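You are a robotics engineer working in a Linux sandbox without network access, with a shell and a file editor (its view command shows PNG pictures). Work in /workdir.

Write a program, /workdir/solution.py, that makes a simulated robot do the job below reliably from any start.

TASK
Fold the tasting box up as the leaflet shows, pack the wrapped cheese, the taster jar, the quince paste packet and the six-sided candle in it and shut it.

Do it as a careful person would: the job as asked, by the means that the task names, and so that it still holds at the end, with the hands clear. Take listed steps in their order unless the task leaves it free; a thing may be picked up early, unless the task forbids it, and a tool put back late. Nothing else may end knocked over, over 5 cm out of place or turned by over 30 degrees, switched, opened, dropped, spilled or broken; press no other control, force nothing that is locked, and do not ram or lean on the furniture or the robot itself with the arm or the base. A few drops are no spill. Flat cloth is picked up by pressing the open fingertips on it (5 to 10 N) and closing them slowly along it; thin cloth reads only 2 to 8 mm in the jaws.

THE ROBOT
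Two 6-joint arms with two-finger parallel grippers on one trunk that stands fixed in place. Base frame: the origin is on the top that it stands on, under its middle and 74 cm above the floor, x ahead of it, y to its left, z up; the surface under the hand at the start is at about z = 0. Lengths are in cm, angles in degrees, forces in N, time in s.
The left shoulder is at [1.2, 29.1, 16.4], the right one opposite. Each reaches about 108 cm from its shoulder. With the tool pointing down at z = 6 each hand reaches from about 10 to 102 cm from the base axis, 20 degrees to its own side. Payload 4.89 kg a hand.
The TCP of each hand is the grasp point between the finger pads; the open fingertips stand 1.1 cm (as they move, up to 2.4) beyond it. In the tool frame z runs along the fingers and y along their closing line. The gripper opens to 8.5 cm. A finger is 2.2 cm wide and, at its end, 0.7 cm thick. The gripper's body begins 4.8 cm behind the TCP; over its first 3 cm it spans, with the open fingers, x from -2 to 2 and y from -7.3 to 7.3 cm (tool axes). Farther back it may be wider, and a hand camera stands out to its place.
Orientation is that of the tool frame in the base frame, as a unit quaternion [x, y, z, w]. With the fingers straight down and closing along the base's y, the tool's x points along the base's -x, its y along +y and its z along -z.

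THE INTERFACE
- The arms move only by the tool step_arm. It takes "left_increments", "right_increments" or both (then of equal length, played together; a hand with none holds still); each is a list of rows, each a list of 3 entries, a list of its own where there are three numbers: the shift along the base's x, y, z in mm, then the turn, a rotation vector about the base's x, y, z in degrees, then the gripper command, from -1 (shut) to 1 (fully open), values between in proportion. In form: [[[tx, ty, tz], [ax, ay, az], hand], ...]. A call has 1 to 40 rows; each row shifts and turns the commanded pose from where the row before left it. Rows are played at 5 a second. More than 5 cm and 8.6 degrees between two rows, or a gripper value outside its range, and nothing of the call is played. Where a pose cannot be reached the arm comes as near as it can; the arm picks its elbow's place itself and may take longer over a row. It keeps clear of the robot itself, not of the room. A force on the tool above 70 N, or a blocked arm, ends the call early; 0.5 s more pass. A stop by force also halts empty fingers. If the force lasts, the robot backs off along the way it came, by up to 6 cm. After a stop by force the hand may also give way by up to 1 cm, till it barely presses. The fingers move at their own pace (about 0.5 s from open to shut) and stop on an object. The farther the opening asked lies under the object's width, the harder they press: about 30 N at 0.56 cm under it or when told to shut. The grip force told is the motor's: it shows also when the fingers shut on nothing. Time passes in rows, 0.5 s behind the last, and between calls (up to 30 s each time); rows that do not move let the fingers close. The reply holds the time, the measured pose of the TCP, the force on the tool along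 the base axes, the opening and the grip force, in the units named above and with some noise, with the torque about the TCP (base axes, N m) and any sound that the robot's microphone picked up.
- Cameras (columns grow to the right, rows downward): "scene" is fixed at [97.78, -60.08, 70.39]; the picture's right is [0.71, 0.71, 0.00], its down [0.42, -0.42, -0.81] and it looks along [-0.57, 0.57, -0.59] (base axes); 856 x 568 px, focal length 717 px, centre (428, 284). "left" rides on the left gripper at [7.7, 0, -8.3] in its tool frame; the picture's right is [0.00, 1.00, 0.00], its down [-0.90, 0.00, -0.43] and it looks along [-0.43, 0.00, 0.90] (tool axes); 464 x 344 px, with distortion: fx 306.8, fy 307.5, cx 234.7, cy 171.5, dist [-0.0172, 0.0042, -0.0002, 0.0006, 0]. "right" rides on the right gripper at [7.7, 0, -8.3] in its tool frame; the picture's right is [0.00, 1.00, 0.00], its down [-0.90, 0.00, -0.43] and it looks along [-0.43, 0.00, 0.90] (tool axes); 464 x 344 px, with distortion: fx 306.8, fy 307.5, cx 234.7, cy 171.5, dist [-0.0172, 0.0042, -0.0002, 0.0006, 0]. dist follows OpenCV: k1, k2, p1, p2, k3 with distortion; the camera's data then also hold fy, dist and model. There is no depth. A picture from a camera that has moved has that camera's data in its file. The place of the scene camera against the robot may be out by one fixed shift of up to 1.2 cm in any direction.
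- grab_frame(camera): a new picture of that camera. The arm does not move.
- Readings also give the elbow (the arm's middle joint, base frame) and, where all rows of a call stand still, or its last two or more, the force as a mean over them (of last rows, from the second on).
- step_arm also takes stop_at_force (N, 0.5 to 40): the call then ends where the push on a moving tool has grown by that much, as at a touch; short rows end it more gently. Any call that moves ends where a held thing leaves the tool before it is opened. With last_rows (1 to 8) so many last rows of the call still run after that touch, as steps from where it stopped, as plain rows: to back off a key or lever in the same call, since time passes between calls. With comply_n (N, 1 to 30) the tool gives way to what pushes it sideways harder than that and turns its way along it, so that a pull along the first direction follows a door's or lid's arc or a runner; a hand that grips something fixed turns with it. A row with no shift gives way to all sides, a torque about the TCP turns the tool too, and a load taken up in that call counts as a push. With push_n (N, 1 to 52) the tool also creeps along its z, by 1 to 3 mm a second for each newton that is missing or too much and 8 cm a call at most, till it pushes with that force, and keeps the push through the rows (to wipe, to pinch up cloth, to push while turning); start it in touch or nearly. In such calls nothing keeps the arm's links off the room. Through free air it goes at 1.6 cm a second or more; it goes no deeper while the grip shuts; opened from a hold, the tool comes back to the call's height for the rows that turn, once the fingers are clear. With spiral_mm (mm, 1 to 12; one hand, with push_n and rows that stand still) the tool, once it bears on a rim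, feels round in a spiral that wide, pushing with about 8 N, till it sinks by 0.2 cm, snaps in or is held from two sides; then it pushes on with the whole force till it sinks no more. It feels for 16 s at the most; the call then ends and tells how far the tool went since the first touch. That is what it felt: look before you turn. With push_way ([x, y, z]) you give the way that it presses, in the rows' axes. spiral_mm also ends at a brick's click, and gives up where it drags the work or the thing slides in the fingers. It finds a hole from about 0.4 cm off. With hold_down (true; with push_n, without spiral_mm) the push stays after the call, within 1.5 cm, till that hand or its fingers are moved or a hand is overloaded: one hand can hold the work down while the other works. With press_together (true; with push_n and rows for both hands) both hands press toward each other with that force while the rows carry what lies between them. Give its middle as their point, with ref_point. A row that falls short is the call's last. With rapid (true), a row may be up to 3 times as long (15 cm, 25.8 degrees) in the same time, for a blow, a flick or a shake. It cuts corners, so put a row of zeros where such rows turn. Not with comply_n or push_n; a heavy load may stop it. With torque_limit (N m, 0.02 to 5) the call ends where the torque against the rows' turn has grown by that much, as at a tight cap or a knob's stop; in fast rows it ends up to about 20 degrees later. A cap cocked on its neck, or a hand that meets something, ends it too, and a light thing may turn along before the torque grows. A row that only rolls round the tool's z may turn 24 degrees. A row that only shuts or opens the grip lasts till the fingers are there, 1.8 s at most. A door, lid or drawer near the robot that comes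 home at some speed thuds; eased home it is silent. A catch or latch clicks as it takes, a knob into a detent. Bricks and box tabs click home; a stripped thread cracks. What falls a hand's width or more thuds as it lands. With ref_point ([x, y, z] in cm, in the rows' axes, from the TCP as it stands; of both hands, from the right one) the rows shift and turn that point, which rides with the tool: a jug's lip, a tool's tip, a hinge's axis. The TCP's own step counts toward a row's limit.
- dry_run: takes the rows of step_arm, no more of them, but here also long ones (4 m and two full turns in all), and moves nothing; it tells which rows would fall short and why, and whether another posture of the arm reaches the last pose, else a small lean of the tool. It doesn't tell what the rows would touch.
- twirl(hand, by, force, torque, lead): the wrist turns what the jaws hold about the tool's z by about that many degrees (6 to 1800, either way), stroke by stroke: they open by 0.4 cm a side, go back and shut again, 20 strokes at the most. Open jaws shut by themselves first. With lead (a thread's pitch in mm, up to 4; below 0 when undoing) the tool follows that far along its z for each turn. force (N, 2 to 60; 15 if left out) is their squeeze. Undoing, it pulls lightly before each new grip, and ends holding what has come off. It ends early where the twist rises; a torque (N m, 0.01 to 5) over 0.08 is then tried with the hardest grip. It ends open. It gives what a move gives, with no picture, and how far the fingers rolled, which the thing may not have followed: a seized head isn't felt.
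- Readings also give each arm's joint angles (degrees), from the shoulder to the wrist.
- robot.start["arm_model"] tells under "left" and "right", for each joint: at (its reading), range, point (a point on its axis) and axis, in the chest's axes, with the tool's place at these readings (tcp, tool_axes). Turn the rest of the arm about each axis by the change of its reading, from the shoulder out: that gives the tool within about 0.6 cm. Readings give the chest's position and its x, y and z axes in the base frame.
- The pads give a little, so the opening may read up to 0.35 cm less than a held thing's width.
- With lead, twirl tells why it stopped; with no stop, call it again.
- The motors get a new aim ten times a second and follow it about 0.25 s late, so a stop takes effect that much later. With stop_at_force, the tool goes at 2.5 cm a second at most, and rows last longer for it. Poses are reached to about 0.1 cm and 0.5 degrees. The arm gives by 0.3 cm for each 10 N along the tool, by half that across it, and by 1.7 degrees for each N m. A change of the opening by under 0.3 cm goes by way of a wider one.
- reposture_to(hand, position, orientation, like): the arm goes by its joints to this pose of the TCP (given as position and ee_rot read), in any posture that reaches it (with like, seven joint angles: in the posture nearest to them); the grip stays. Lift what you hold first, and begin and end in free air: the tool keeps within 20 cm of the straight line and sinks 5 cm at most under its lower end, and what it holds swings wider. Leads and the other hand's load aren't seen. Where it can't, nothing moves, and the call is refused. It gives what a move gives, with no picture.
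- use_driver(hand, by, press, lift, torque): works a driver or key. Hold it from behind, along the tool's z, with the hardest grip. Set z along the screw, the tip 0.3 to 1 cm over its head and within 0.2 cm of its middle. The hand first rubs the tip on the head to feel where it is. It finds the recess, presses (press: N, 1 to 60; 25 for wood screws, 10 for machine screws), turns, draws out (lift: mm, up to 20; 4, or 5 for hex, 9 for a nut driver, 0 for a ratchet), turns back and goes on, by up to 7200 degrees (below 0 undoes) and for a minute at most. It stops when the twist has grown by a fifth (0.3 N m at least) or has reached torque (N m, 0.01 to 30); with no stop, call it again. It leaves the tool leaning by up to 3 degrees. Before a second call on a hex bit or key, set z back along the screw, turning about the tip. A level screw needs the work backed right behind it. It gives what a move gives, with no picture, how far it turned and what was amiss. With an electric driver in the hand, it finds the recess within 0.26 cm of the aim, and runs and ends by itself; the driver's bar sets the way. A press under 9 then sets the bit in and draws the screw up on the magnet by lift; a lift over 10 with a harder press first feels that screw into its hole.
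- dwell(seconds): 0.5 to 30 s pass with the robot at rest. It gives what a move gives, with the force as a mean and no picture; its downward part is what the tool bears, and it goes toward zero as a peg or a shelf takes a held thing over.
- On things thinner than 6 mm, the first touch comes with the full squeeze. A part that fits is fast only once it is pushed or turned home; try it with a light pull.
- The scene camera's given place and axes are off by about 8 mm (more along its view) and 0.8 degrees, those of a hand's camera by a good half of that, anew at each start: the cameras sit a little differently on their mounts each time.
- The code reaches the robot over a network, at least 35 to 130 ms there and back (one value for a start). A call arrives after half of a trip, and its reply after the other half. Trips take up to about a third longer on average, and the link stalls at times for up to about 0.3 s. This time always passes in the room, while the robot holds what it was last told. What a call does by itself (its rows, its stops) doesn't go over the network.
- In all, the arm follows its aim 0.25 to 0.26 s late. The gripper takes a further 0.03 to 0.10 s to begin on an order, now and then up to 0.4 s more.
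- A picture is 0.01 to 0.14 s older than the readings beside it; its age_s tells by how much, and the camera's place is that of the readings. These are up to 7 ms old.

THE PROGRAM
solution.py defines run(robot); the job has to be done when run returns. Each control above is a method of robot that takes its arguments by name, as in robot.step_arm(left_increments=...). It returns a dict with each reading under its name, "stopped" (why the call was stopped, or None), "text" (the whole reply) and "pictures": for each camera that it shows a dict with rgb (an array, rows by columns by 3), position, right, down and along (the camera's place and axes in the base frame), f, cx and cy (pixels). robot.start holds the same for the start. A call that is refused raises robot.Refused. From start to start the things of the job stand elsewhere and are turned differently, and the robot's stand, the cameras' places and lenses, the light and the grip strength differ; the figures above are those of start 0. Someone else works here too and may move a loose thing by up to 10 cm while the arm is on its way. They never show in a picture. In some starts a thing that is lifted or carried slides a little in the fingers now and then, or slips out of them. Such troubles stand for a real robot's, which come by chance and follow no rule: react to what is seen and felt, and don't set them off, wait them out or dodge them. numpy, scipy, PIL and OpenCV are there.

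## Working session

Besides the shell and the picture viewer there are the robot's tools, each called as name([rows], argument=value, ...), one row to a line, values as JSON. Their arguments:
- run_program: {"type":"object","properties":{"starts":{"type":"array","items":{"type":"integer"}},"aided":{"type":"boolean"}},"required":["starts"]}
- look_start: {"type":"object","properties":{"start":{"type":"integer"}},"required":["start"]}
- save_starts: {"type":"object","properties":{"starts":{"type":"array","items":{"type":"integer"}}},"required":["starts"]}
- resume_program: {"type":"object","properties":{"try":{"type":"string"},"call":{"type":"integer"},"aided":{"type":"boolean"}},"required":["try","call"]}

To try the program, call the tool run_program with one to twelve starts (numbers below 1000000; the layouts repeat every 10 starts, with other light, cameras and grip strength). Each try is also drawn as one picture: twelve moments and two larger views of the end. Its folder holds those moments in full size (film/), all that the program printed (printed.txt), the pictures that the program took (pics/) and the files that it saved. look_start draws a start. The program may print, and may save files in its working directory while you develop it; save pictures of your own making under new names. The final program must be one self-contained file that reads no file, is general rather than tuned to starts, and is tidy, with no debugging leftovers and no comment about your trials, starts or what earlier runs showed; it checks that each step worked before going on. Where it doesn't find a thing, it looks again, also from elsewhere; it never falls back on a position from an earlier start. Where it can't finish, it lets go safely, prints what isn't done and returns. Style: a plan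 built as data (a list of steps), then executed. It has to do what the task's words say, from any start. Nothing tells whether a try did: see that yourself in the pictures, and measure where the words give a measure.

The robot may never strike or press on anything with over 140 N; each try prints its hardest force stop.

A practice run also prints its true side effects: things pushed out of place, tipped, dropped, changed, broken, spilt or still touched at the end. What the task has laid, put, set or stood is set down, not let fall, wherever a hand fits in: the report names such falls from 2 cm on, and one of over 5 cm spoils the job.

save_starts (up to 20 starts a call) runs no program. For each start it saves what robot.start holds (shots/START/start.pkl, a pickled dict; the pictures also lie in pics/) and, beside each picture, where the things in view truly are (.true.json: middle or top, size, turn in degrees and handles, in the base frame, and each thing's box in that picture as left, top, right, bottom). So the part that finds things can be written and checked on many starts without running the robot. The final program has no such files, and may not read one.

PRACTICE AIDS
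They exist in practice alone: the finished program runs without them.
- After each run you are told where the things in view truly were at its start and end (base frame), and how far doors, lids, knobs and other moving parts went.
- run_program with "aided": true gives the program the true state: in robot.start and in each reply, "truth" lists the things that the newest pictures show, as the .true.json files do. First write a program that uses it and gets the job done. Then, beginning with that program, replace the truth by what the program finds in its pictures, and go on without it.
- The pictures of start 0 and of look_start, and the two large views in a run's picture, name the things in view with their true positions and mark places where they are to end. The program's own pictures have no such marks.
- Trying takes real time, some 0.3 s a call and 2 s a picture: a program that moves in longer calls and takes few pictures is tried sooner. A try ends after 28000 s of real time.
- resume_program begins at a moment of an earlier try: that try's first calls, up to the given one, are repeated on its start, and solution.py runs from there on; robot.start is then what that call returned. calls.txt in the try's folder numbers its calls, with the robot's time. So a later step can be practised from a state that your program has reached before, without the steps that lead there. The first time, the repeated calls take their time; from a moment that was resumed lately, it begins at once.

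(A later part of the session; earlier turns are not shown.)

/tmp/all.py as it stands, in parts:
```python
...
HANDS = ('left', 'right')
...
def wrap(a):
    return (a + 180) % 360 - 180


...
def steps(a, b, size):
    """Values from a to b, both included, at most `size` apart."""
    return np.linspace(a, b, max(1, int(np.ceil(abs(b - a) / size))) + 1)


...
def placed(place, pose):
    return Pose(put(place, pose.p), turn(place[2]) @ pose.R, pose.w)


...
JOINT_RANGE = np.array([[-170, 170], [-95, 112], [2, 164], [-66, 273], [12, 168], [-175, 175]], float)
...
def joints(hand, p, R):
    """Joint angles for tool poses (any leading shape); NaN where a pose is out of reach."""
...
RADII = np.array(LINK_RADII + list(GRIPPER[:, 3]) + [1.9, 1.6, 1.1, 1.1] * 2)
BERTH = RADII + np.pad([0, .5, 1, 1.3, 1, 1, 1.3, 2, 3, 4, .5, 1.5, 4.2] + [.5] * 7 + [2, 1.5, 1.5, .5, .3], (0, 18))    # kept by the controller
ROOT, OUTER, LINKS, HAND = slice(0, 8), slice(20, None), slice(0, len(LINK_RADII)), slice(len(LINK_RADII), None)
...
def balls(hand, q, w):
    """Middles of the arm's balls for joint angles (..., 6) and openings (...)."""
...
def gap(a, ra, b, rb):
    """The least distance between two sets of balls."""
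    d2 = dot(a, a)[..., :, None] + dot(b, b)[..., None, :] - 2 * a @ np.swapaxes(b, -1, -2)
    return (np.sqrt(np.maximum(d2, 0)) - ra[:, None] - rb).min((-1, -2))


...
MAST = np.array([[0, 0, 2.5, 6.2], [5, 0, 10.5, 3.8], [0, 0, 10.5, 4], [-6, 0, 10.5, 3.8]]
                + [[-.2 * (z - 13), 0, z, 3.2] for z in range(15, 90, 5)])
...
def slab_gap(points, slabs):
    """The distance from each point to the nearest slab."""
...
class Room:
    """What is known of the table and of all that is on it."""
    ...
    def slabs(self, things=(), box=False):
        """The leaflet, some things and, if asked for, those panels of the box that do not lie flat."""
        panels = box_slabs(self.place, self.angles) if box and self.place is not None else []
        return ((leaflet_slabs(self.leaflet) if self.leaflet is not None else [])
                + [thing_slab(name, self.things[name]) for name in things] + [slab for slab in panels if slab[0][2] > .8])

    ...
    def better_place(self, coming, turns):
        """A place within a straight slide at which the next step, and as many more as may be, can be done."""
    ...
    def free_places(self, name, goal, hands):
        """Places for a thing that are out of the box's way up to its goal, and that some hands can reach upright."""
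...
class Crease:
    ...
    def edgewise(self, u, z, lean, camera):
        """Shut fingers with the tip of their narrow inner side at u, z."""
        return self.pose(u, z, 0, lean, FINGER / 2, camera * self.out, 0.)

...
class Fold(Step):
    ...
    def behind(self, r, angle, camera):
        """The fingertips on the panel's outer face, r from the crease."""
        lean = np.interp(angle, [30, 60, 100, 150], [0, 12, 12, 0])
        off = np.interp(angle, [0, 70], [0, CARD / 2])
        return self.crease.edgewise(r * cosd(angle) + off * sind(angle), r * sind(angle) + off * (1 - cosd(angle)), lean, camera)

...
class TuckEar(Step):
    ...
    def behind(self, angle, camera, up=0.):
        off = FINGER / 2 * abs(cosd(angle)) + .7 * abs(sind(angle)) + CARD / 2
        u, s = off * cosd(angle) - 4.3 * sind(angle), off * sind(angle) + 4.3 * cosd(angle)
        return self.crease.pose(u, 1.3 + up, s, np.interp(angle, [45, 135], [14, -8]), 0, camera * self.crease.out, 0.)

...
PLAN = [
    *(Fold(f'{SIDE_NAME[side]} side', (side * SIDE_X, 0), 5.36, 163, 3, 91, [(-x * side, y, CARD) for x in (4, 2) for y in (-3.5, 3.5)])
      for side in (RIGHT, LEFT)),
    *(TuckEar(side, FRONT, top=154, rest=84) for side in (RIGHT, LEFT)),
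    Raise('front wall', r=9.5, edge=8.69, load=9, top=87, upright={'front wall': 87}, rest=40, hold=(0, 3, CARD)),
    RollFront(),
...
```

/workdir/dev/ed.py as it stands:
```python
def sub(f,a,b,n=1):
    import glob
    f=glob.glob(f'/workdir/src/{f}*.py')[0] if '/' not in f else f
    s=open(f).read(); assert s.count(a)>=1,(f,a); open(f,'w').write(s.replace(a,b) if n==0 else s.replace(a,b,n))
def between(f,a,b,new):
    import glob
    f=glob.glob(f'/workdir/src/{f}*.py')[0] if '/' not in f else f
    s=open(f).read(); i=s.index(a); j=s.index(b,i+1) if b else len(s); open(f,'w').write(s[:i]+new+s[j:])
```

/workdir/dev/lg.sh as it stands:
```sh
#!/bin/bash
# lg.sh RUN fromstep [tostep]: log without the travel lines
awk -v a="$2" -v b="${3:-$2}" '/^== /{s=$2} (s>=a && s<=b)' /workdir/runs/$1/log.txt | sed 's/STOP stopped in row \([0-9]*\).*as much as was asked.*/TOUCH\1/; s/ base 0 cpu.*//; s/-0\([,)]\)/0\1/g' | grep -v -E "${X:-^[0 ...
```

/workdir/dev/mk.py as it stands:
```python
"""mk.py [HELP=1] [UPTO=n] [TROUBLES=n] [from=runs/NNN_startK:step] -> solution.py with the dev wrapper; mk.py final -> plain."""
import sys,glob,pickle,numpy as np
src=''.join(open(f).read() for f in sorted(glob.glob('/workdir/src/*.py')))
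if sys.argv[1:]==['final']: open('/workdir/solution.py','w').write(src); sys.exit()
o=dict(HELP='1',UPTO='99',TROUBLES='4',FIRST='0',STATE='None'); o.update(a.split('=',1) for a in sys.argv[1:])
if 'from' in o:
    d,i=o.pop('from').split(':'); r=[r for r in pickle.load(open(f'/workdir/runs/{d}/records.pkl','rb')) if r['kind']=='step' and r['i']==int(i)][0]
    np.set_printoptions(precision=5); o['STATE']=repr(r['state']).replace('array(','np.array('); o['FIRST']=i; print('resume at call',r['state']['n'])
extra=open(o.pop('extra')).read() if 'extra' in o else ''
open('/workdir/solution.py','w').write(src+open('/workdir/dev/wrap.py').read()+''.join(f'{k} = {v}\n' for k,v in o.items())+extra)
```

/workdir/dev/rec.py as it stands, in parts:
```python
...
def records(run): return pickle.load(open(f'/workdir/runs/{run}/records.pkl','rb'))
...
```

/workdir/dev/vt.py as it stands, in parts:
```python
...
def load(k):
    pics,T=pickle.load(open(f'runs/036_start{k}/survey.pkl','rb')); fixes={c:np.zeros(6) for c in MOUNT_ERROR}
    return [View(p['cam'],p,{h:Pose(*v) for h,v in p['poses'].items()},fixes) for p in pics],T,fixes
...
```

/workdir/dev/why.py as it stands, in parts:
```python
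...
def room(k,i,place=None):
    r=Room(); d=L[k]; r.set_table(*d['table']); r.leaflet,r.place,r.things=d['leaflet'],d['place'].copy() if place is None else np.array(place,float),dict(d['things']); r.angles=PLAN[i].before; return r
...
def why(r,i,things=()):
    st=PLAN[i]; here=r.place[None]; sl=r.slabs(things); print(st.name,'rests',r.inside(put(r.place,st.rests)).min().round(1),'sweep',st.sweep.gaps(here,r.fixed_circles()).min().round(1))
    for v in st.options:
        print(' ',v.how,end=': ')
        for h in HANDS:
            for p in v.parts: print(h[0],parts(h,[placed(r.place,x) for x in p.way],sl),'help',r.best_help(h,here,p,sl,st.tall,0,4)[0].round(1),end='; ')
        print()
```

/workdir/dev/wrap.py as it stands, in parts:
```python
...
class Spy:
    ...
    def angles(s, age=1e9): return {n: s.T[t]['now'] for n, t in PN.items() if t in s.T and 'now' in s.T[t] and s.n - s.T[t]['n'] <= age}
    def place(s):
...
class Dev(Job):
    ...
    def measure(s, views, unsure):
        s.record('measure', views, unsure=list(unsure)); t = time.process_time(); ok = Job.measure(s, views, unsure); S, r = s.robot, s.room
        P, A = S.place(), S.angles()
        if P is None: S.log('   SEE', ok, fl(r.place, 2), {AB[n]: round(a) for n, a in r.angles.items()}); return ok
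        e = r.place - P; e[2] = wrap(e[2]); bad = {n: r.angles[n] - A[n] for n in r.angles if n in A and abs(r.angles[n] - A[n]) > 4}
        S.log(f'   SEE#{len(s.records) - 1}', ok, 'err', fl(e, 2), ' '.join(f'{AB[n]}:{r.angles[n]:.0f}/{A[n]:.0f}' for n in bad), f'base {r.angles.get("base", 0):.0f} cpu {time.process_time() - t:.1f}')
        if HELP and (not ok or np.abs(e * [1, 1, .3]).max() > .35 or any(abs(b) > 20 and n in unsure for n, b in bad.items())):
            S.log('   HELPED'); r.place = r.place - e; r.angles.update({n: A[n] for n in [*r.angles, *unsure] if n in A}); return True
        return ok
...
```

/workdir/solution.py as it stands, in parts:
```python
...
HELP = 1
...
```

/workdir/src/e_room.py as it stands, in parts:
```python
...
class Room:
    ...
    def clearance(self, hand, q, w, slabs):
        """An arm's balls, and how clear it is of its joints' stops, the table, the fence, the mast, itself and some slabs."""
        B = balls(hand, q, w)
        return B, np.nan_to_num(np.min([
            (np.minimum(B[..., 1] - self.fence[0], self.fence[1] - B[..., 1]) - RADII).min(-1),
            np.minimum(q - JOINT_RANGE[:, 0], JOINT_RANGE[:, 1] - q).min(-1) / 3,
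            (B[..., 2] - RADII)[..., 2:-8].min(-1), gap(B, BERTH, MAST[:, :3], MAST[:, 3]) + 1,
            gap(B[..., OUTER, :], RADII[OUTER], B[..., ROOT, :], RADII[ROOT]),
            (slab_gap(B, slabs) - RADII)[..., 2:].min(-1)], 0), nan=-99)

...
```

```bash
cd /workdir; W=230 X=xxx bash dev/lg.sh 049_start5 6 | head -40; echo; W=230 X=xxx bash dev/lg.sh 049_start5 14 | head -40
```

```text
== 6 tuck in the right back ear at call 196
197 354s travel<make_way L21 tip(-14.13,26.82,53.32) w0.00 F(0,1,0) |   
198 357s travel<bring R13 tip(14.98,34.16,17.19) w8.52 F(0,1,0) |   
   THING#30 candle True err (-0.50,-0.50,4.00)
200 359s carry<park R5 tip(14.54,33.89,5.50) w6.29 F(0,0,0) |   
201 361s carry<park R9 tip(14.63,33.89,1.44) w6.29 F(0,1,0) |   
202 363s carry<park R5 tip(14.69,33.99,1.11) w4.25 F(0,0,1) | candle=(61.2,30.2,1.3,150.0)  
203 365s carry<park R4 tip(14.61,33.89,8.90) w3.30 F(-1,0,0) | candle=(61.0,29.4,1.3,165.0) STOP stopped in row 4 (right hand): the held thing left the tool; the commanded pose is now the measured one 
204 366s carry<park R2 tip(14.58,34.03,9.01) w3.30 F(-1,1,0) |   
   RETREAT <run_path>.Trouble: the candle is not in the fingers
205 367s retreat<retreat R2 tip(14.58,34.03,9.02) w3.30 F(0,1,-1) |   
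206 369s back_off<retreat R5 tip(13.63,32.26,14.59) w3.30 F(1,0,-1) |   
207 371s travel<let_go L7 tip(-14.12,26.84,63.32) w0.00 F(0,0,0) |   
208 372s travel<let_go R5 tip(13.55,32.23,24.65) w3.30 F(1,-1,0) |   
   SEE#31 True err (0.01,0.06,-0.14) 
212 377s travel<bring R4 tip(14.53,33.59,17.20) w8.49 F(0,0,0) |   
   THING#32 candle True err (-0.30,-0.20,3.00)
214 379s carry<park R5 tip(14.38,33.44,5.46) w6.28 F(0,0,-1) |   
215 381s carry<park R9 tip(14.38,33.52,1.56) w6.28 F(-1,0,0) |   
216 383s carry<park R5 tip(14.42,33.65,1.24) w4.20 F(0,0,2) | candle=(60.7,29.4,1.3,167.0)  
217 385s carry<park R4 tip(14.41,33.64,9.13) w4.20 F(0,1,0) | candle=(60.7,29.4,9.2,167.0)  
218 391s travel<carry R30 tip(5.11,-43.42,9.19) w4.20 F(0,0,0) | candle=(56.1,-48.0,9.2,89.0)  
219 393s carry<park R4 tip(5.27,-43.41,2.61) w4.20 F(0,1,0) | candle=(56.3,-48.0,2.7,88.0)  
220 395s touch<carry R11 tip(5.27,-43.37,1.26) w4.20 F(1,1,0) | candle=(56.3,-48.0,1.3,88.0) TOUCH9
221 397s carry<park R4 tip(5.20,-43.37,1.45) w5.38 F(-1,0,0) | candle=(56.3,-48.0,1.3,89.0)  
222 398s back_off<carry R5 tip(5.16,-43.36,9.47) w5.38 F(-1,1,0) |   
223 403s travel<bring L19 tip(-9.25,0.02,17.49) w2.38 F(-1,0,0) |   
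   SEE#33 True err (0.05,0.03,-0.01) 
227 404s travel<bring L4 tip(-9.32,0.09,10.40) w2.38 F(0,-1,0) |   
228 406s stroke<slide L4 tip(-9.19,-0.04,3.35) w2.38 F(0,0,1) |   
229 408s pinch<stroke L5 tip(-9.13,-0.05,3.35) w0.27 F(0,-1,0) | at=(48.3,-4.9,3.8)  
230 414s stroke<slide L29 tip(-9.13,-0.03,3.37) w0.27 F(0,0,0) | at=(46.5,-4.8,-56.4)  
231 416s stroke<slide L3 tip(-9.14,-0.05,3.38) w2.41 F(0,0,0) | at=(46.5,-4.8,-56.5)  
232 417s back_off<let_go L5 tip(-9.11,-0.10,10.32) w2.41 F(0,0,-1) |   
233 419s travel<let_go L5 tip(-9.15,-0.13,20.24) w2.41 F(0,0,0) |   
   SEE#34 True err (0.11,-0.08,0.11) 
   CHOICE right 1 2.1 cpu 4
237 423s travel<bring L18 tip(-2.89,-2.87,8.42) w0.01 F(0,0,1) |   
238 430s travel<bring R32 tip(13.75,10.00,20.27) w0.00 F(0,0,0) |   
   SEE#35 True err (0.08,-0.00,-0.02) 

== 14 pack the quince paste at call 452
   CHOICE left [-3.7  3.7 45. ] 4.0 cpu 0
453 805s travel<bring R8 tip(-14.53,-13.97,17.04) w8.54 F(1,0,0) |   
   THING#68 quince paste True err (0.00,-0.10,-1.00)
455 806s carry<pack R5 tip(-14.08,-14.68,5.29) w6.39 F(-1,1,0) | quince paste=(27.5,-12.5,1.2,-149.0)  
456 809s carry<pack R9 tip(-14.06,-14.70,1.35) w6.39 F(-1,0,0) |   
457 811s carry<pack R5 tip(-14.06,-14.70,0.84) w3.39 F(0,0,0) |   
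   RETREAT <run_path>.Trouble: the quince paste is not in the fingers
458 812s retreat<retreat R2 tip(-14.06,-14.69,0.84) w3.39 F(1,0,1) |   
459 813s back_off<retreat R4 tip(-14.17,-14.79,6.86) w3.39 F(0,0,0) |   
460 815s travel<let_go L5 tip(-27.07,23.35,33.10) w0.00 F(-1,0,0) |   
461 816s travel<let_go R6 tip(-14.09,-14.73,16.84) w3.39 F(0,0,-1) |   
   SEE#69 True err (0.23,-0.05,-0.12)  base 1 cpu 0.2
   CHOICE right [-3.7  3.7 45. ] 4.0 cpu 0
465 818s travel<bring R3 tip(-14.19,-14.63,16.96) w8.50 F(0,0,0) |   
   THING#70 quince paste True err (-0.50,-0.40,-1.00)
   RETREAT <run_path>.Trouble: the quince paste cannot be moved to a better place
467 820s retreat<retreat R2 tip(-14.19,-14.63,16.96) w8.50 F(-1,0,0) |   
468 821s back_off<retreat R5 tip(-14.14,-14.64,22.99) w8.50 F(0,0,0) |   
469 823s travel<let_go L5 tip(-27.11,23.36,43.10) w0.00 F(0,0,0) |   
470 824s travel<let_go R5 tip(-14.24,-14.73,32.96) w8.50 F(0,-1,0) |   
   SEE#71 True err (0.15,-0.02,-0.13)  base 1 cpu 0.2
LEFT 4
```

```bash
cd /workdir; cat > /tmp/a.py <<'E'
exec(open('/workdir/dev/why.py').read())
R=pickle.load(open('runs/049_start9/records.pkl','rb'))
st=[r for r in R if r['kind']=='step' and r['i']==3][0]['state']
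r=Room(); [setattr(r,k,v) for k,v in st.items() if k in vars(r)]
why(r,3)
s=PLAN[3]
for a in (-65,-55,-45,-20,0,40,80,120,154):
    p=placed(r.place,s.behind(a,1)); q=joints('right',p.p,p.R); B=balls('right',q,0.)
    d=np.linalg.norm(B[:,None]-MAST[:,:3],axis=2)-BERTH[:,None]-MAST[:,3]
    d2=np.linalg.norm(B[20:,None]-B[:8],axis=2)-RADII[20:,None]-RADII[:8]
    print(a,q,'mast',d.min().round(1),np.unravel_index(d.argmin(),d.shape),'self',d2.min().round(1),np.unravel_index(d2.argmin(),d2.shape), B[np.unravel_index(d.argmin(),d.shape)[0]])
E
python3 /tmp/a.py; grep -n "^35[0-3]\|^ *35[0-3]" runs/049_start6/calls.txt | cut -c1-400; ls runs/049_start6 runs/049_start6/pics | tail -30
```

```text
tuck in the left front ear rests 9.7 sweep 13.6
  1: l slab(1, 21)=2.5 help [-6.2]; r joint(1, 2)=1.5 help [1.5]; 
  -1: l slab(1, 21)=2.5 help [-6.9]; r joint(2, 5)=-1.5 help [-99.]; 
-65 [  2.  -11.2 159.5 162.1  92.5  10.1] mast 15.3 (np.int64(12), np.int64(12)) self 2.6 (np.int64(3), np.int64(4)) [ -2.7 -27.8  58.1]
-55 [  0.2 -12.  160.  161.9  92.1   8.4] mast 15.0 (np.int64(12), np.int64(12)) self 2.3 (np.int64(3), np.int64(4)) [ -2.9 -27.5  58. ]
-45 [ -1.7 -12.5 160.4 161.8  91.6   6.5] mast 14.8 (np.int64(12), np.int64(12)) self 2.1 (np.int64(3), np.int64(4)) [ -2.8 -27.2  57.9]
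-20 [ -6.  -12.2 160.3 162.   90.6   2.3] mast 14.5 (np.int64(12), np.int64(12)) self 2.2 (np.int64(3), np.int64(4)) [ -1.5 -26.6  57.9]
0 [ -8.  -10.1 159.  162.9  90.1   0.4] mast 15.1 (np.int64(12), np.int64(12)) self 3.0 (np.int64(3), np.int64(4)) [  0.7 -26.6  58.2]
40 [ -7.9  -4.9 155.3 164.3  90.1   0.5] mast 16.1 (np.int64(3), np.int64(1)) self 5.3 (np.int64(3), np.int64(4)) [  8.1 -26.6  16.4]
80 [ -3.6   0.5 144.4 150.3  90.5   4.7] mast 15.8 (np.int64(3), np.int64(1)) self 11.8 (np.int64(3), np.int64(5)) [  7.  -26.5  16.4]
120 [ -0.1   5.2 135.1 136.   89.4   8.3] mast 15.8 (np.int64(3), np.int64(1)) self 16.7 (np.int64(3), np.int64(5)) [  6.  -26.5  16.4]
154 [  2.9   6.5 132.6 131.3  88.4  11.2] mast 15.8 (np.int64(3), np.int64(1)) self 17.9 (np.int64(3), np.int64(6)) [  5.2 -26.5  16.4]
350:350 632.0 s step_arm
351:351 633.1 s step_arm
352:352 634.3 s step_arm
353:353 635.3 s step_arm
374_left.json
374_left.png
375_right.json
375_right.png
376_scene.json
376_scene.png
386_left.json
386_left.png
387_right.json
387_right.png
388_scene.json
388_scene.png
391_left.json
391_left.png
392_right.json
392_right.png
393_scene.json
393_scene.png
397_left.json
397_left.png
398_right.json
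398_right.png
399_scene.json
399_scene.png
409_left.json
409_left.png
410_right.json
410_right.png
411_scene.json
411_scene.png
```

```bash
cd /workdir; cat > /tmp/a.py <<'E'
exec(open('/workdir/dev/why.py').read())
R=pickle.load(open('runs/049_start6/records.pkl','rb'))
st=R[52]['state']
r=Room(); [setattr(r,k,v) for k,v in st.items() if k in vars(r)]
why(r,10); print(r.table,r.place,r.leaflet)
s=PLAN[10]
for cam in (1,-1):
    p=placed(r.place,s.crease.edgewise(s.length,0,0,cam)); q=joints('left',p.p,p.R); B=balls('left',q,0.)
    d=np.linalg.norm(B[:,None]-MAST[:,:3],axis=2)-BERTH[:,None]-MAST[:,3]
    d2=np.linalg.norm(B[20:,None]-B[:8],axis=2)-RADII[20:,None]-RADII[:8]
    print(p.p,q,'mast',d.min().round(1),np.unravel_index(d.argmin(),d.shape),'self',d2.min().round(1),np.unravel_index(d2.argmin(),d2.shape), B[np.unravel_index(d.argmin(),d.shape)[0]])
E
python3 /tmp/a.py; ls runs/049_start6/pics | grep png | tail -14; cat dev/mont.py; grep -A3 -B1 "^35[0-2] " runs/049_start6/log.txt | cut -c1-200 | head; python3 dev/mont.py runs/049_start6/pics/{386_left,387_right,388_scene}.png
```

```text
fold up the left wing rests 2.4 sweep 15.6
  1: l joint(2, 2)=2.3 help [2.3]; r table(1, 28)=6.7 help [1.7]; 
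  -1: l joint(2, 2)=2.3 help [2.3]; r table(1, 28)=6.7 help [-1.6]; 
(array([ 5.1, 16.3,  0.3]), array([33.9, 67.1])) [30.6 -8.2 -1.9] [-18.2   8.9  95. ]
[17.1 17.3  2.4] [ 36.2 -14.2 156.5 142.3  90.   34.3] mast 11.6 (np.int64(31), np.int64(1)) self 4.6 (np.int64(3), np.int64(4)) [ 8.9 17.5 11.9]
[17.1 17.3  2.4] [  36.2  -14.2  156.5  142.3   90.  -145.7] mast 11.9 (np.int64(35), np.int64(1)) self 4.6 (np.int64(3), np.int64(4)) [16.9 12.8  8.2]
375_right.png
376_scene.png
386_left.png
387_right.png
388_scene.png
391_left.png
392_right.png
393_scene.png
397_left.png
398_right.png
399_scene.png
409_left.png
410_right.png
411_scene.png
import cv2,glob,sys,numpy as np
# usage: mont.py run cam n [x0 y0 x1 y1 scale]
run,cam,n=sys.argv[1],sys.argv[2],int(sys.argv[3])
fs=sorted(glob.glob(f'runs/{run}*/pics/*_{cam}.png'),key=lambda f:int(f.split('/')[-1].split('_')[0]))[-n:]
ims=[cv2.imread(f) for f in fs]
if len(sys.argv)>4:
    x0,y0,x1,y1=map(int,sys.argv[4:8]); s=float(sys.argv[8]); ims=[cv2.resize(i[y0:y1,x0:x1],None,fx=s,fy=s,interpolation=cv2.INTER_CUBIC) for i in ims]
for i,f in zip(ims,fs): cv2.putText(i,f.split('/')[-1][:3],(3,14),0,.5,(0,255,255),1)
k=max(1,min(len(ims),1500//ims[0].shape[1]))
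while len(ims)%k: ims.append(ims[0]*0)
cv2.imwrite('v/a.png',cv2.vconcat([cv2.hconcat(ims[i:i+k]) for i in range(0,len(ims),k)]))
349 630s work L8 tip(-15.04,24.95,0.73) w0.00 F(-0,-0,-1) rF(-3,-1,46) |   
350 632s touch<feel_table L6 tip(-14.95,25.11,0.02) w0.00 F(0,0,-0) rF(-2,-2,47) |  STOP stopped in row 6 (left hand): the force on the tool changed by as much as was asked; the commanded pose now li 
351 633s feel_table<work L2 tip(-14.96,25.09,0.01) w0.00 F(-1,-1,2) rF(-2,-2,46) |   
352 634s bear_on<work L6 tip(-14.58,25.20,0.00) w0.00 F(-0,-1,2) rF(-1,-0,4) | bw=3 at=(30.5,-8.3,-2.0) tilt=3 STOP stopped in row 3 (left hand): the force on the tool passed its limit at 70 N (the re
   RETREAT <run_path>.Trouble: stopped in row 3 (left hand): the force on the tool passed its limit at 70 N (the readings are from after the stop); the commanded pose is now the measured one
353 635s retreat<retreat L2 tip(-14.57,25.20,0.01) w0.00 F(-1,0,-0) rF(2,1,4) |   
354 637s back_off<retreat L5 tip(-14.62,25.02,5.88) w0.00 F(0,0,0) rF(0,-0,4) |   Traceback (most recent call last):
  File "/workdir/dev/mont.py", line 3, in <module>
    run,cam,n=sys.argv[1],sys.argv[2],int(sys.argv[3])
                                      ~~~^^^^^^^^^^^^^
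ValueError: invalid literal for int() with base 10: 'runs/049_start6/pics/388_scene.png'
```

```bash
cd /workdir; python3 - <<'E'
import cv2,numpy as np
a=[cv2.imread(f'runs/049_start6/pics/{n}.png') for n in ('397_left','398_right','399_scene')]
im=np.hstack([np.vstack(a[:2]),cv2.resize(a[2],None,fx=688/568,fy=688/568)[:688]])
cv2.imwrite('v/a.png',im)
E
sed -n 345,356p runs/049_start6/calls.txt; ls runs/049_start6
```

```text
345 627.1 s step_arm
346 627.3 s grab_frame
347 627.4 s grab_frame
348 627.6 s grab_frame
349 630.2 s step_arm
350 632.0 s step_arm
351 633.1 s step_arm
352 634.3 s step_arm
353 635.3 s step_arm
354 637.0 s step_arm
355 638.9 s step_arm
356 640.5 s step_arm
calls.txt
film
film.png
log.txt
pics
printed.txt
records.pkl
solution.py
```

View /workdir/v/a.png

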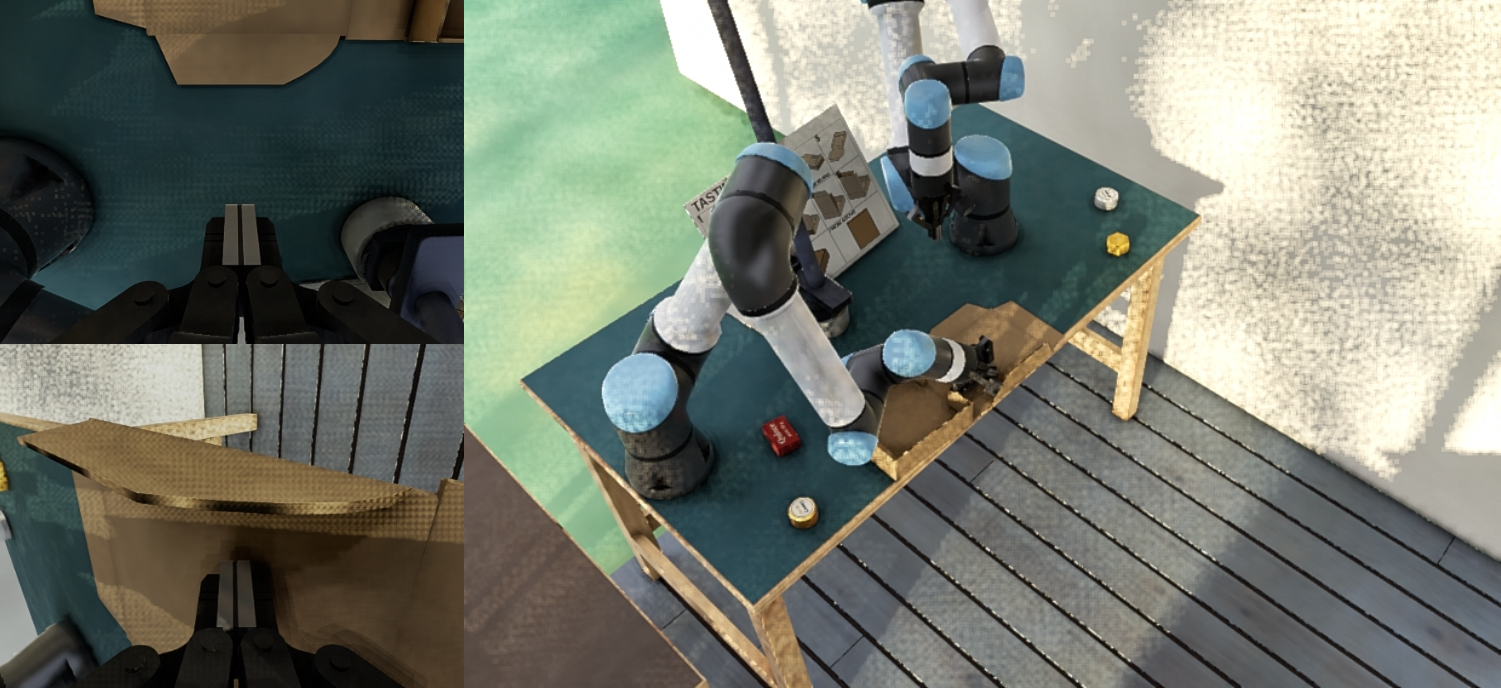

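```bash
cd /workdir; for s in 4 5 6 9; do echo S$s; grep -E "feel_table|bear_on|^== (0|1|9|10|11) " runs/049_start$s/log.txt | sed 's/STOP stopped in row \([0-9]*\).*as much as was asked.*/T\1/; s/[lr]F([^)]*)//; s/|.*//; s/-0\([,)]\)/0\1/g; s/^[0-9]* [0-9]*s //; s/<[a-z_]* //; s/ w0\.[0-9]*//; s/ at call.*//' | awk '/^==/{printf "\n"} {printf "%s; ", $0}' | cut -c1-420; echo; done
```

```text
S4

== 0 fold up the right side; touchL6 tip(16.13,0.04,0.02) F(0,0,0)  ; feel_tableL2 tip(16.22,-0.00,0.02) F(-1,1,3)  ; bear_onL6 tip(15.53,0.01,0.04) F(13,2,2)  ; bear_onL4 tip(15.54,0.06,0.04) F(16,1,0)  ; 
== 1 fold up the left side; touch R6 tip(-16.11,0.23,0.02) F(0,-1,0) ; feel_table R2 tip(-16.19,0.25,0.01) F(1,-1,3) ; bear_on R6 tip(-15.52,0.18,0.01) F(-5,0,3) ; bear_on R4 tip(-15.54,0.12,0.03) F(-16,-1,5) ; touchL6 tip(10.45,-18.95,-0.35) F(1,1,0)  ; feel_tableL4 tip(10.47,-19.01,-0.01) F(0,1,0)  ; feel_tableL2 tip(10.47,-19.01,-0.02) F(1,-1,-1)  ; touchL6 tip(15.07,28.74,-0.42) F(0,0,0)  ; feel_tableL4 tip(15.10
== 9 fold up the right wing; touchL6 tip(15.14,25.07,-0.19) F(0,0,1)  ; feel_tableL4 tip(15.13,25.08,0.15) F(0,-1,1)  ; feel_tableL2 tip(15.13,25.04,-0.02) F(-1,0,0)  ; bear_onL6 tip(14.31,25.01,-0.01) F(8,-1,-1)  ; bear_onL4 tip(14.31,25.02,0.04) F(11,-1,0)  ; bear_onL4 tip(14.28,25.01,0.11) F(16,2,0)  ; 
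== 10 fold up the left wing; touchL6 tip(-15.03,25.03,0.02) F(0,0,0)  ; feel_tableL2 tip(-14.93,24.90,0.01) F(0,0,3)  ; bear_onL6 tip(-14.24,24.98,0.02) F(-13,0,6)  ; bear_onL4 tip(-14.24,24.98,0.03) F(-17,1,8)  ; bear_onL4 tip(-14.23,24.97,0.02) F(-15,1,7)  ; 
== 11 fold up the flap; touchL6 tip(-0.16,39.53,0.01) F(0,0,0)  ; feel_tableL2 tip(-0.05,39.52,0.01) F(0,0,3)  ; bear_onL6 tip(0.03,38.81,0.03) F(0,14,3)  ; 

S5

== 0 fold up the right side; touch R6 tip(16.25,0.03,0.02) F(-1,-1,1) ; feel_table R2 tip(16.26,0.04,0.02) F(0,-1,2) ; bear_on R6 tip(15.52,-0.02,0.06) F(10,1,0) ; bear_on R4 tip(15.54,-0.03,0.09) F(15,2,0) ; 
== 1 fold up the left side; touchL6 tip(-16.22,0.05,0.03) F(0,-1,0)  ; feel_tableL2 tip(-16.27,0.09,0.02) F(0,-1,1)  ; bear_onL6 tip(-15.52,0.03,0.01) F(-12,1,4)  ; bear_onL4 tip(-15.52,0.04,0.01) F(-14,-1,5)  ; touch R6 tip(-10.48,-19.13,0.01) F(0,1,2) ; feel_table R2 tip(-10.51,-19.18,-0.01) F(0,-1,3) ; touch R6 tip(15.16,28.73,-0.28) F(0,0,0) ; feel_table R4 tip(15.18,28.73,0.11) F(-1,-1,0) ; feel_table R2 tip(15.
== 9 fold up the right wing; touch R6 tip(15.07,25.22,-0.33) F(0,0,0) ; feel_table R4 tip(15.08,25.24,0.03) F(0,0,-1) ; feel_table R2 tip(15.08,25.24,0.03) F(0,1,0) ; bear_on R6 tip(14.23,25.16,0.06) F(7,0,0) ; bear_on R4 tip(14.22,25.16,0.10) F(12,0,0) ; bear_on R4 tip(14.20,25.17,0.15) F(14,0,0) ; 
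== 10 fold up the left wing; touchL6 tip(-14.85,25.08,0.03) F(0,0,0)  ; feel_tableL2 tip(-14.96,25.10,0.01) F(0,0,1)  ; bear_onL6 tip(-14.26,25.08,0.03) F(-13,-1,6)  ; bear_onL4 tip(-14.26,25.08,0.03) F(-17,0,7)  ; bear_onL4 tip(-14.25,25.08,0.03) F(-13,-1,6)  ; 
== 11 fold up the flap; touch R6 tip(-0.06,39.45,-0.01) F(-1,-1,2) ; feel_table R2 tip(-0.06,39.45,-0.01) F(0,0,1) ; bear_on R6 tip(-0.05,38.85,0.14) F(1,17,0) ; 

S6

== 0 fold up the right side; touchL6 tip(16.11,0.03,0.02) F(0,1,0)  ; feel_tableL2 tip(16.26,-0.02,-0.06) F(0,-1,0)  ; bear_onL6 tip(15.49,-0.01,0.03) F(10,1,0)  ; bear_onL4 tip(15.49,-0.01,0.05) F(13,1,0)  ; 
== 1 fold up the left side; touchL6 tip(-16.13,0.02,0.02) F(0,-1,0)  ; feel_tableL2 tip(-16.16,0.02,0.02) F(0,0,2)  ; bear_onL6 tip(-15.55,0.05,0.03) F(-14,2,5)  ; touch R6 tip(10.49,-19.28,-0.31) F(-1,1,0) ; feel_table R4 tip(10.49,-19.28,0.09) F(0,0,0) ; feel_table R2 tip(10.47,-19.28,0.03) F(0,0,0) ; touchL6 tip(15.20,28.62,-0.34) F(0,0,0)  ; feel_tableL4 tip(15.18,28.64,-0.02) F(0,1,0)  ; feel_tableL2 tip(15.18,2
== 9 fold up the right wing; touchL6 tip(15.01,25.03,-0.44) F(2,0,0)  ; feel_tableL4 tip(15.03,25.03,-0.09) F(0,0,0)  ; feel_tableL2 tip(15.02,25.01,0.05) F(0,-1,0)  ; bear_onL6 tip(14.33,24.98,0.16) F(11,-1,0)  ; bear_onL4 tip(14.32,24.98,0.21) F(12,-2,-2)  ; bear_onL4 tip(14.32,24.98,0.20) F(14,0,1)  ; 
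== 10 fold up the left wing; touchL6 tip(-14.95,25.11,0.02) F(0,0,0)  ; feel_tableL2 tip(-14.96,25.09,0.01) F(-1,-1,2)  ; bear_onL6 tip(-14.58,25.20,0.00) F(0,-1,2)  ; touchL6 tip(-14.84,25.10,0.02) F(0,0,2)  ; feel_tableL2 tip(-14.95,25.09,0.01) F(1,-1,2)  ; bear_onL6 tip(-14.37,25.19,0.04) F(-1,0,0) ; 

S9

== 0 fold up the right side; touch R6 tip(16.31,-0.06,0.01) F(1,-1,2) ; feel_table R2 tip(16.31,-0.07,0.01) F(0,0,1) ; bear_on R6 tip(15.55,-0.06,0.10) F(13,2,1) ; 
== 1 fold up the left side; touchL6 tip(-16.16,0.03,0.02) F(1,0,0)  ; feel_tableL2 tip(-16.21,0.08,0.01) F(1,0,1)  ; bear_onL6 tip(-15.54,0.09,0.02) F(-7,-1,3)  ; bear_onL4 tip(-15.54,0.13,0.03) F(-15,0,4)  ; 
```

```bash
cd /workdir
python3 - <<'E'
exec(open('dev/ed.py').read())
sub('e_',"B[..., ROOT, :], RADII[ROOT]),","B[..., ROOT, :], RADII[ROOT]) - 2.8,")
sub('/workdir/dev/mk.py',"HELP='1'","HELP='0'")
sub('/workdir/dev/wrap.py',"P, A = S.place(), S.angles()\n","P, A = S.place(), S.angles(3)\n")
E
cat dev/lay.py; python3 dev/lay.py; ls -la v/*.png | tail -5
```

```text
import pickle,sys
for f in ('src/a_geometry.py','src/c_box.py','src/d_sight.py'): exec(open('/workdir/'+f).read())
exec(open('/workdir/dev/vt.py').read().split("if __name__")[0].split('\n',2)[2])
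NAMES={'cheese':'wrapped cheese','jar':'taster jar','quince paste':'quince paste packet','candle':'six-sided candle'}
def draw(table,leaflet,place,angles,things,S=3,extra=(),title=''):
    I=np.full((170*S,130*S,3),255,'u1')
    px=lambda P:np.int32(np.column_stack([(np.asarray(P)[:,0]+45)*S,(85-np.asarray(P)[:,1])*S]))
    tb,hf=table; cv2.fillConvexPoly(I,px(put(tb,[[a*hf[0],b*hf[1],0] for a,b in((1,1),(1,-1),(-1,-1),(-1,1))])),(200,200,150))
    for x,y,r in ([0,0,6.3],[6,42,7.7],[6,-42,7.7]): cv2.circle(I,tuple(map(int,px([[x,y]])[0])),int(r*S),(60,60,60),-1)
    if leaflet is not None:
        cv2.polylines(I,[px(put(leaflet,[[21,0,0],[21,19.3,0],[-21,19.3,0],[-21,0,0]]))],True,(0,0,0),1); cv2.polylines(I,[px(put(leaflet,[[21,0,0],[-21,0,0]]))],False,(0,0,255),2)
    for n,c in panel_corners(angles).items(): cv2.fillConvexPoly(I,px(put(place,c)),(110,160,200)); cv2.polylines(I,[px(put(place,c))],True,(40,60,90),1)
    for n,p in things.items():
        cv2.fillConvexPoly(I,px(put(p,np.column_stack([THINGS[n].outline,0*THINGS[n].outline[:,0]]))),dict(c=(255,255,255),j=(0,120,200),q=(0,0,220))[n[0]] if n!='candle' else (0,220,240))
    for P,c in extra: cv2.polylines(I,[px(P)],True,c,1)
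    cv2.putText(I,title,(3,14),0,.5,(0,0,0),1)
    return I
if __name__=='__main__':
    L={}; ims=[]
    for k in range(10):
        V,T,fixes=load(k); tp=true_place(T); V=V[:12]
        tb=find_table(V); lf=T.get('leaflet'); print(k,tb,lf)
        lf=(*lf['centre'][:2],lf['yaw']) if lf else {3:(-26,14,90)}.get(k)
        if k==5: lf=(19.1,14.2,85); tp=np.array([48.5,-5.1,3.4])
        lf=np.array([*put(lf,[0,-9.65,0])[:2],lf[2]]) if lf else None
        th={n:np.array([*T[m]['centre'][:2],T[m]['yaw']+(90 if n=='quince paste' else 0)]) for n,m in NAMES.items()}
        L[k]=dict(table=tb,leaflet=lf,place=tp,things=th); ims.append(draw(tb,lf,tp,{},th,title=str(k)))
    pickle.dump(L,open('dev/layouts.pkl','wb'))
    cv2.imwrite('v/a.png',cv2.vconcat([cv2.hconcat(ims[:5]),cv2.hconcat(ims[5:])]))
0 (array([28.95,  0.93,  0.7 ]), array([35.44, 65.92])) {'name': 'leaflet', 'centre': [19.5, 2.1, 13.3], 'size': [42.0, 19.3, 26.5], 'yaw': 84.0, 'tilt': 0, 'foot_top_z': [0.0, 26.5]}
1 (array([27.  , -0.25, 90.  ]), array([64.95, 36.7 ])) {'name': 'leaflet', 'centre': [20.1, -3.2, 13.3], 'size': [42.0, 19.3, 26.5], 'yaw': 98.0, 'tilt': 0, 'foot_top_z': [0.0, 26.5]}
2 (array([12.25,  9.75, 90.  ]), array([64.95, 31.45])) None
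3 (array([-1.76, 10.04, 89.73]), array([65.32, 35.69])) None
4 (array([ 3., 11., 90.]), array([65.7, 35.7])) None
5 (array([27.5 ,  9.75, 90.  ]), array([64.95, 36.7 ])) {'name': 'leaflet', 'centre': [23.5, 15.5, 13.3], 'size': [42.0, 19.3, 26.5], 'yaw': 74.0, 'tilt': 0, 'foot_top_z': [0.0, 26.5]}
6 (array([ 4.83, 16.25,  0.3 ]), array([34.2 , 67.13])) None
7 (array([ 2.5, 14.5, 90. ]), array([64.7, 36.7])) None
8 (array([28.09, 15.53, 89.28]), array([65.93, 37.03])) {'name': 'leaflet', 'centre': [39.9, 3.7, 13.3], 'size': [42.0, 19.3, 26.5], 'yaw': -87.0, 'tilt': 0, 'foot_top_z': [0.0, 26.5]}
9 (array([28.  , -9.75, 90.  ]), array([65.45, 36.7 ])) {'name': 'leaflet', 'centre': [19.2, 1.7, 13.3], 'size': [42.0, 19.3, 26.5], 'yaw': 85.0, 'tilt': 0, 'foot_top_z': [0.0, 26.5]}
-rw-r--r-- 1 agent agent 1320266 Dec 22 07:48 v/leaf0.png
-rw-r--r-- 1 agent agent 3013773 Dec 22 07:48 v/m0.png
-rw-r--r-- 1 agent agent 3230705 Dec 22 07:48 v/m1.png
-rw-r--r-- 1 agent agent 1596748 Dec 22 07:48 v/m2.png
-rw-r--r-- 1 agent agent 3135726 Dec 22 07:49 v/top.png
```

View /workdir/v/a.png

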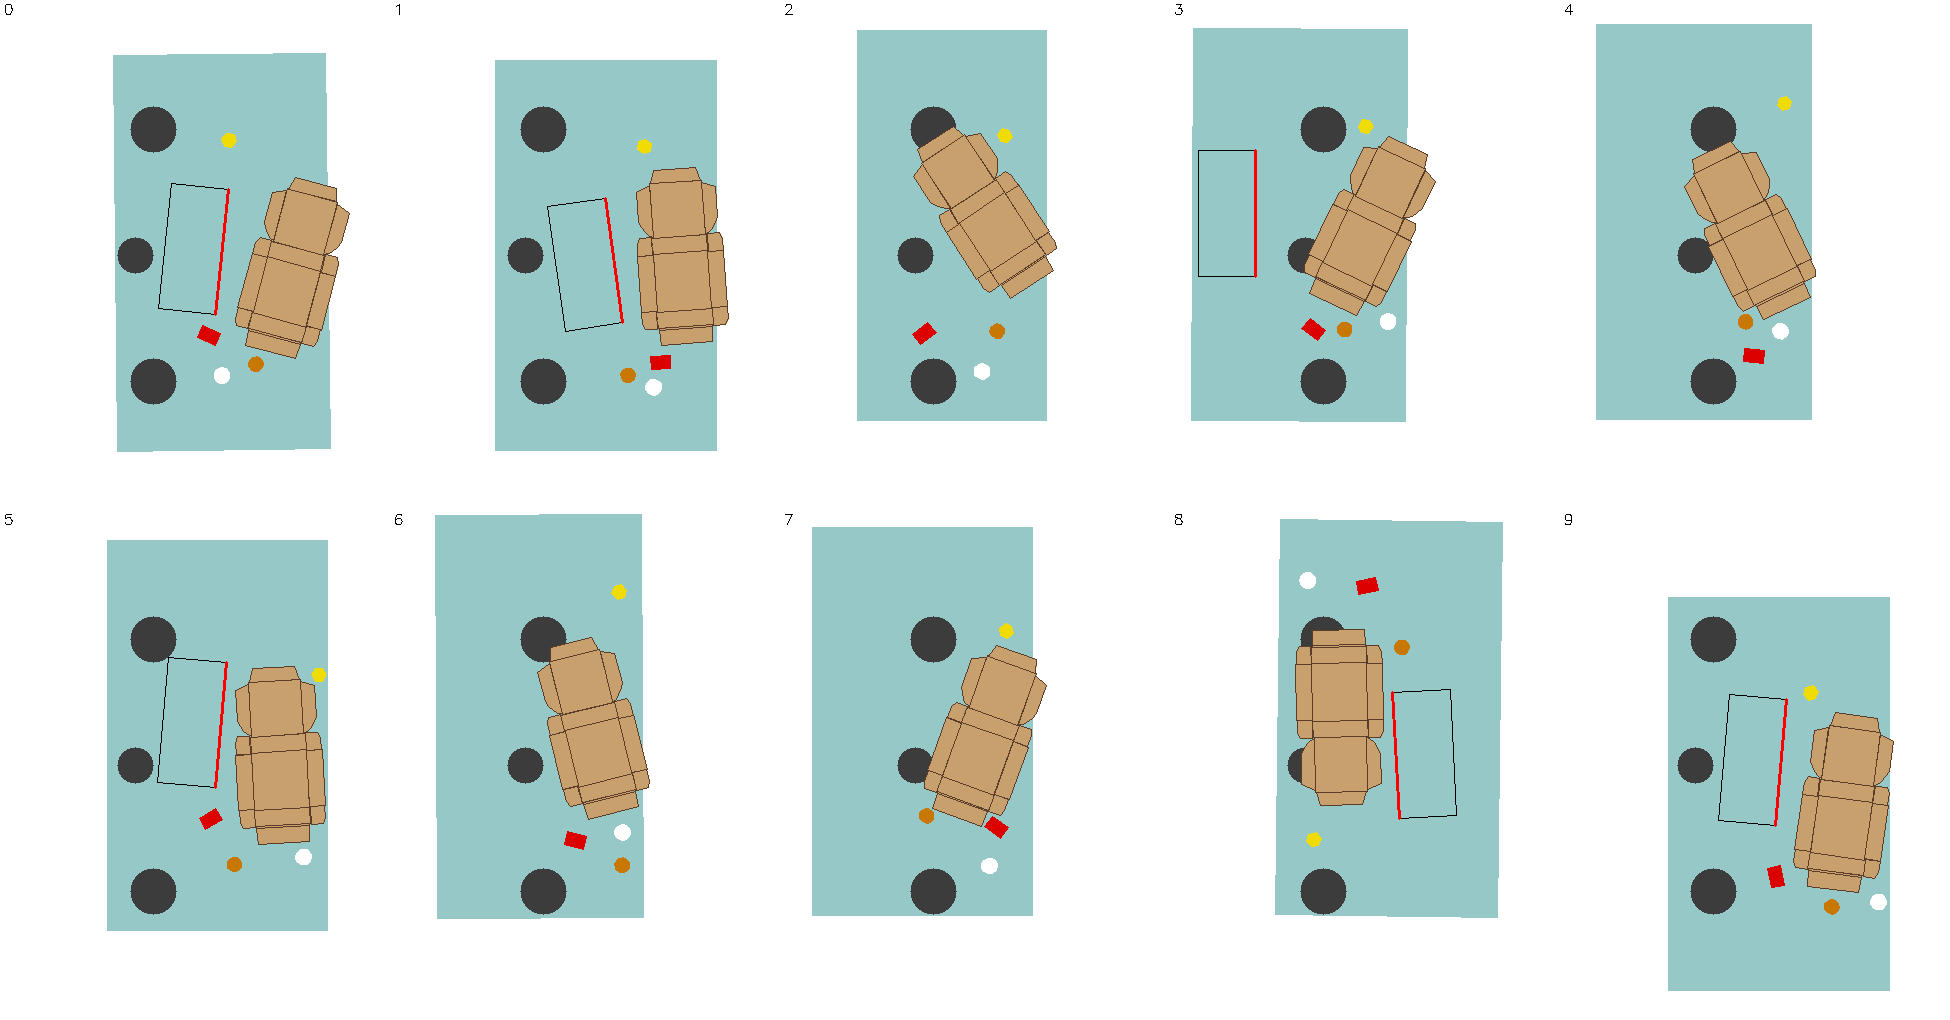

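```bash
cd /workdir; sed -n '/^def thing_pattern/,$p' src/d_sight.py; grep "no route" /tmp/mock_1.txt | tail -1; grep "no route" /tmp/mock_2.txt | tail -1
```

```text
def thing_pattern(thing, cell):
    outline = [thing.outline]
    return [(like_thing, thing.height / 2, band(outline, -9, -.1, cell), .25),
            (like_thing, thing.height / 2, band(outline, .2, 1.1, cell), -.3),
            (LOOKS[thing.middle], thing.height, band(outline, -9, -1, cell), .25),
            (LOOKS[thing.rim], thing.height - .3, band(outline, -.45, -.05, cell), .2)]


def find_table(views):
    """The table's top as a rectangle: its place and half sizes."""
    xs, ys = np.arange(-45, 100, .5), np.arange(-100, 100, .5)
    top = cv2.morphologyEx(np.uint8(plan_view(views, like_table, 0, xs, ys) > .1), cv2.MORPH_OPEN, np.ones((7, 7)))
    _, labels, stats, _ = cv2.connectedComponentsWithStats(top)
    big = stats[:, cv2.CC_STAT_AREA] > .08 * top.sum()
    i, j = np.nonzero(top * big[labels])
    middle, size, yaw = cv2.minAreaRect(np.float32(np.column_stack([xs[i], ys[j]])))
    return np.array([*middle, yaw]), np.array(size) / 2 + .7
       no route right [ 51.1  36.6  71.  121.  113.6  59.2] [ -47.6  -12.6  132.5   99.7   60.8 -126.9] other [ -15.     0.    90.    90.    90.  -111.8] [57.  41.8 34.7] [51.8 20.7 19.5] [6.6] -> [ 42.7 -44.8  15.1] [1.8] [1.8] 5.9
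       no route right [  30.5   -2.    95.8   93.8   90.  -108.4] [79.8 23.7 64.8 88.5 90.  77.8] other [ -15.  -45.  125.   80.   90. -150.] [27.4 33.9 29. ] [40.2 -6.3 32.1] [7.8] -> [ 4.5 25.6 32.1] [10.1] [-1.7] 0.0
```

```bash
cd /workdir; cat > /tmp/a.py <<'E'
exec(open('/workdir/dev/why.py').read())
r=room(1,12,[48.9,-.1,-10.9]); print(r.things,r.fence)
def lim(hand,q,w=8.5):
    B=balls(hand,q,w); sl=r.slabs(r.things,box=True)
    d=dict(fence=(np.minimum(B[..., 1] - r.fence[0], r.fence[1] - B[..., 1]) - RADII),joint=np.minimum(q - JOINT_RANGE[:, 0], JOINT_RANGE[:, 1] - q)/3,table=(B[..., 2] - RADII)[..., 2:-8],mast=gap(B, BERTH, MAST[:, :3], MAST[:, 3])[None]+1,self=gap(B[..., OUTER, :], RADII[OUTER], B[..., ROOT, :], RADII[ROOT])[None]-2.8,slab=(slab_gap(B, sl) - RADII)[...,2:])
    n=min(d,key=lambda n:d[n].min()); return f'{n}{d[n].argmin()}={d[n].min():.1f}'
for q1 in range(-50,51,10): print(q1,[lim('right',np.array([q1,b,c,b+c,90,0.])) for b,c in ((-30,110),(-10,90),(10,70),(0,120))])
r=room(3,3,[24.3,8.4,-10.2]); r.things['candle']=np.array([24,68,270.]); print(r.things,r.fence,r.table)
g=r.better_place(PLAN[3:],steps(-60,60,7.5)); print(g); print(r.free_places('cheese',g,HANDS))
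E
python3 /tmp/a.py
```

```text
{'cheese': array([  42.9,  -44.1, -136. ]), 'jar': array([ 34.4, -40.1, -14. ]), 'quince paste': array([ 45.2, -35.8,  94. ]), 'candle': array([ 39.9,  36.2, 111. ])} (np.float64(-76.2), np.float64(75.7))
-50 ['slab3=-0.3', 'slab1=2.3', 'fence20=-6.4', 'slab1=2.3']
-40 ['slab3=-0.5', 'slab1=0.6', 'fence20=-0.9', 'slab1=0.6']
-30 ['slab1=-0.0', 'slab1=-0.0', 'slab1=-0.0', 'slab1=-0.0']
-20 ['slab1=0.8', 'slab1=0.8', 'slab1=0.8', 'slab1=0.8']
-10 ['slab1=2.5', 'slab1=2.5', 'slab3=0.8', 'slab3=1.7']
0 ['slab1=4.7', 'slab1=4.7', 'slab3=1.7', 'slab3=3.3']
10 ['slab1=7.1', 'slab2=6.9', 'slab3=3.4', 'slab3=5.4']
20 ['slab1=9.5', 'slab2=9.2', 'slab3=5.6', 'slab3=7.7']
30 ['table0=10.1', 'table0=10.1', 'slab3=8.0', 'slab40=8.9']
40 ['slab40=8.3', 'table0=10.1', 'table0=10.1', 'slab29=7.1']
50 ['slab40=8.4', 'table0=10.1', 'table0=10.1', 'slab40=0.9']
{'cheese': array([ 27.7, -22.2,  81. ]), 'jar': array([  13.2,  -24.8, -134. ]), 'quince paste': array([  2.9, -24.8, 231. ]), 'candle': array([ 24.,  68., 270.])} (-67.0, np.float64(86.52849778614511)) (array([-1.8, 10. , 89.7]), array([65.3, 35.7]))
[26.3  2.4  4.8]
[]
```

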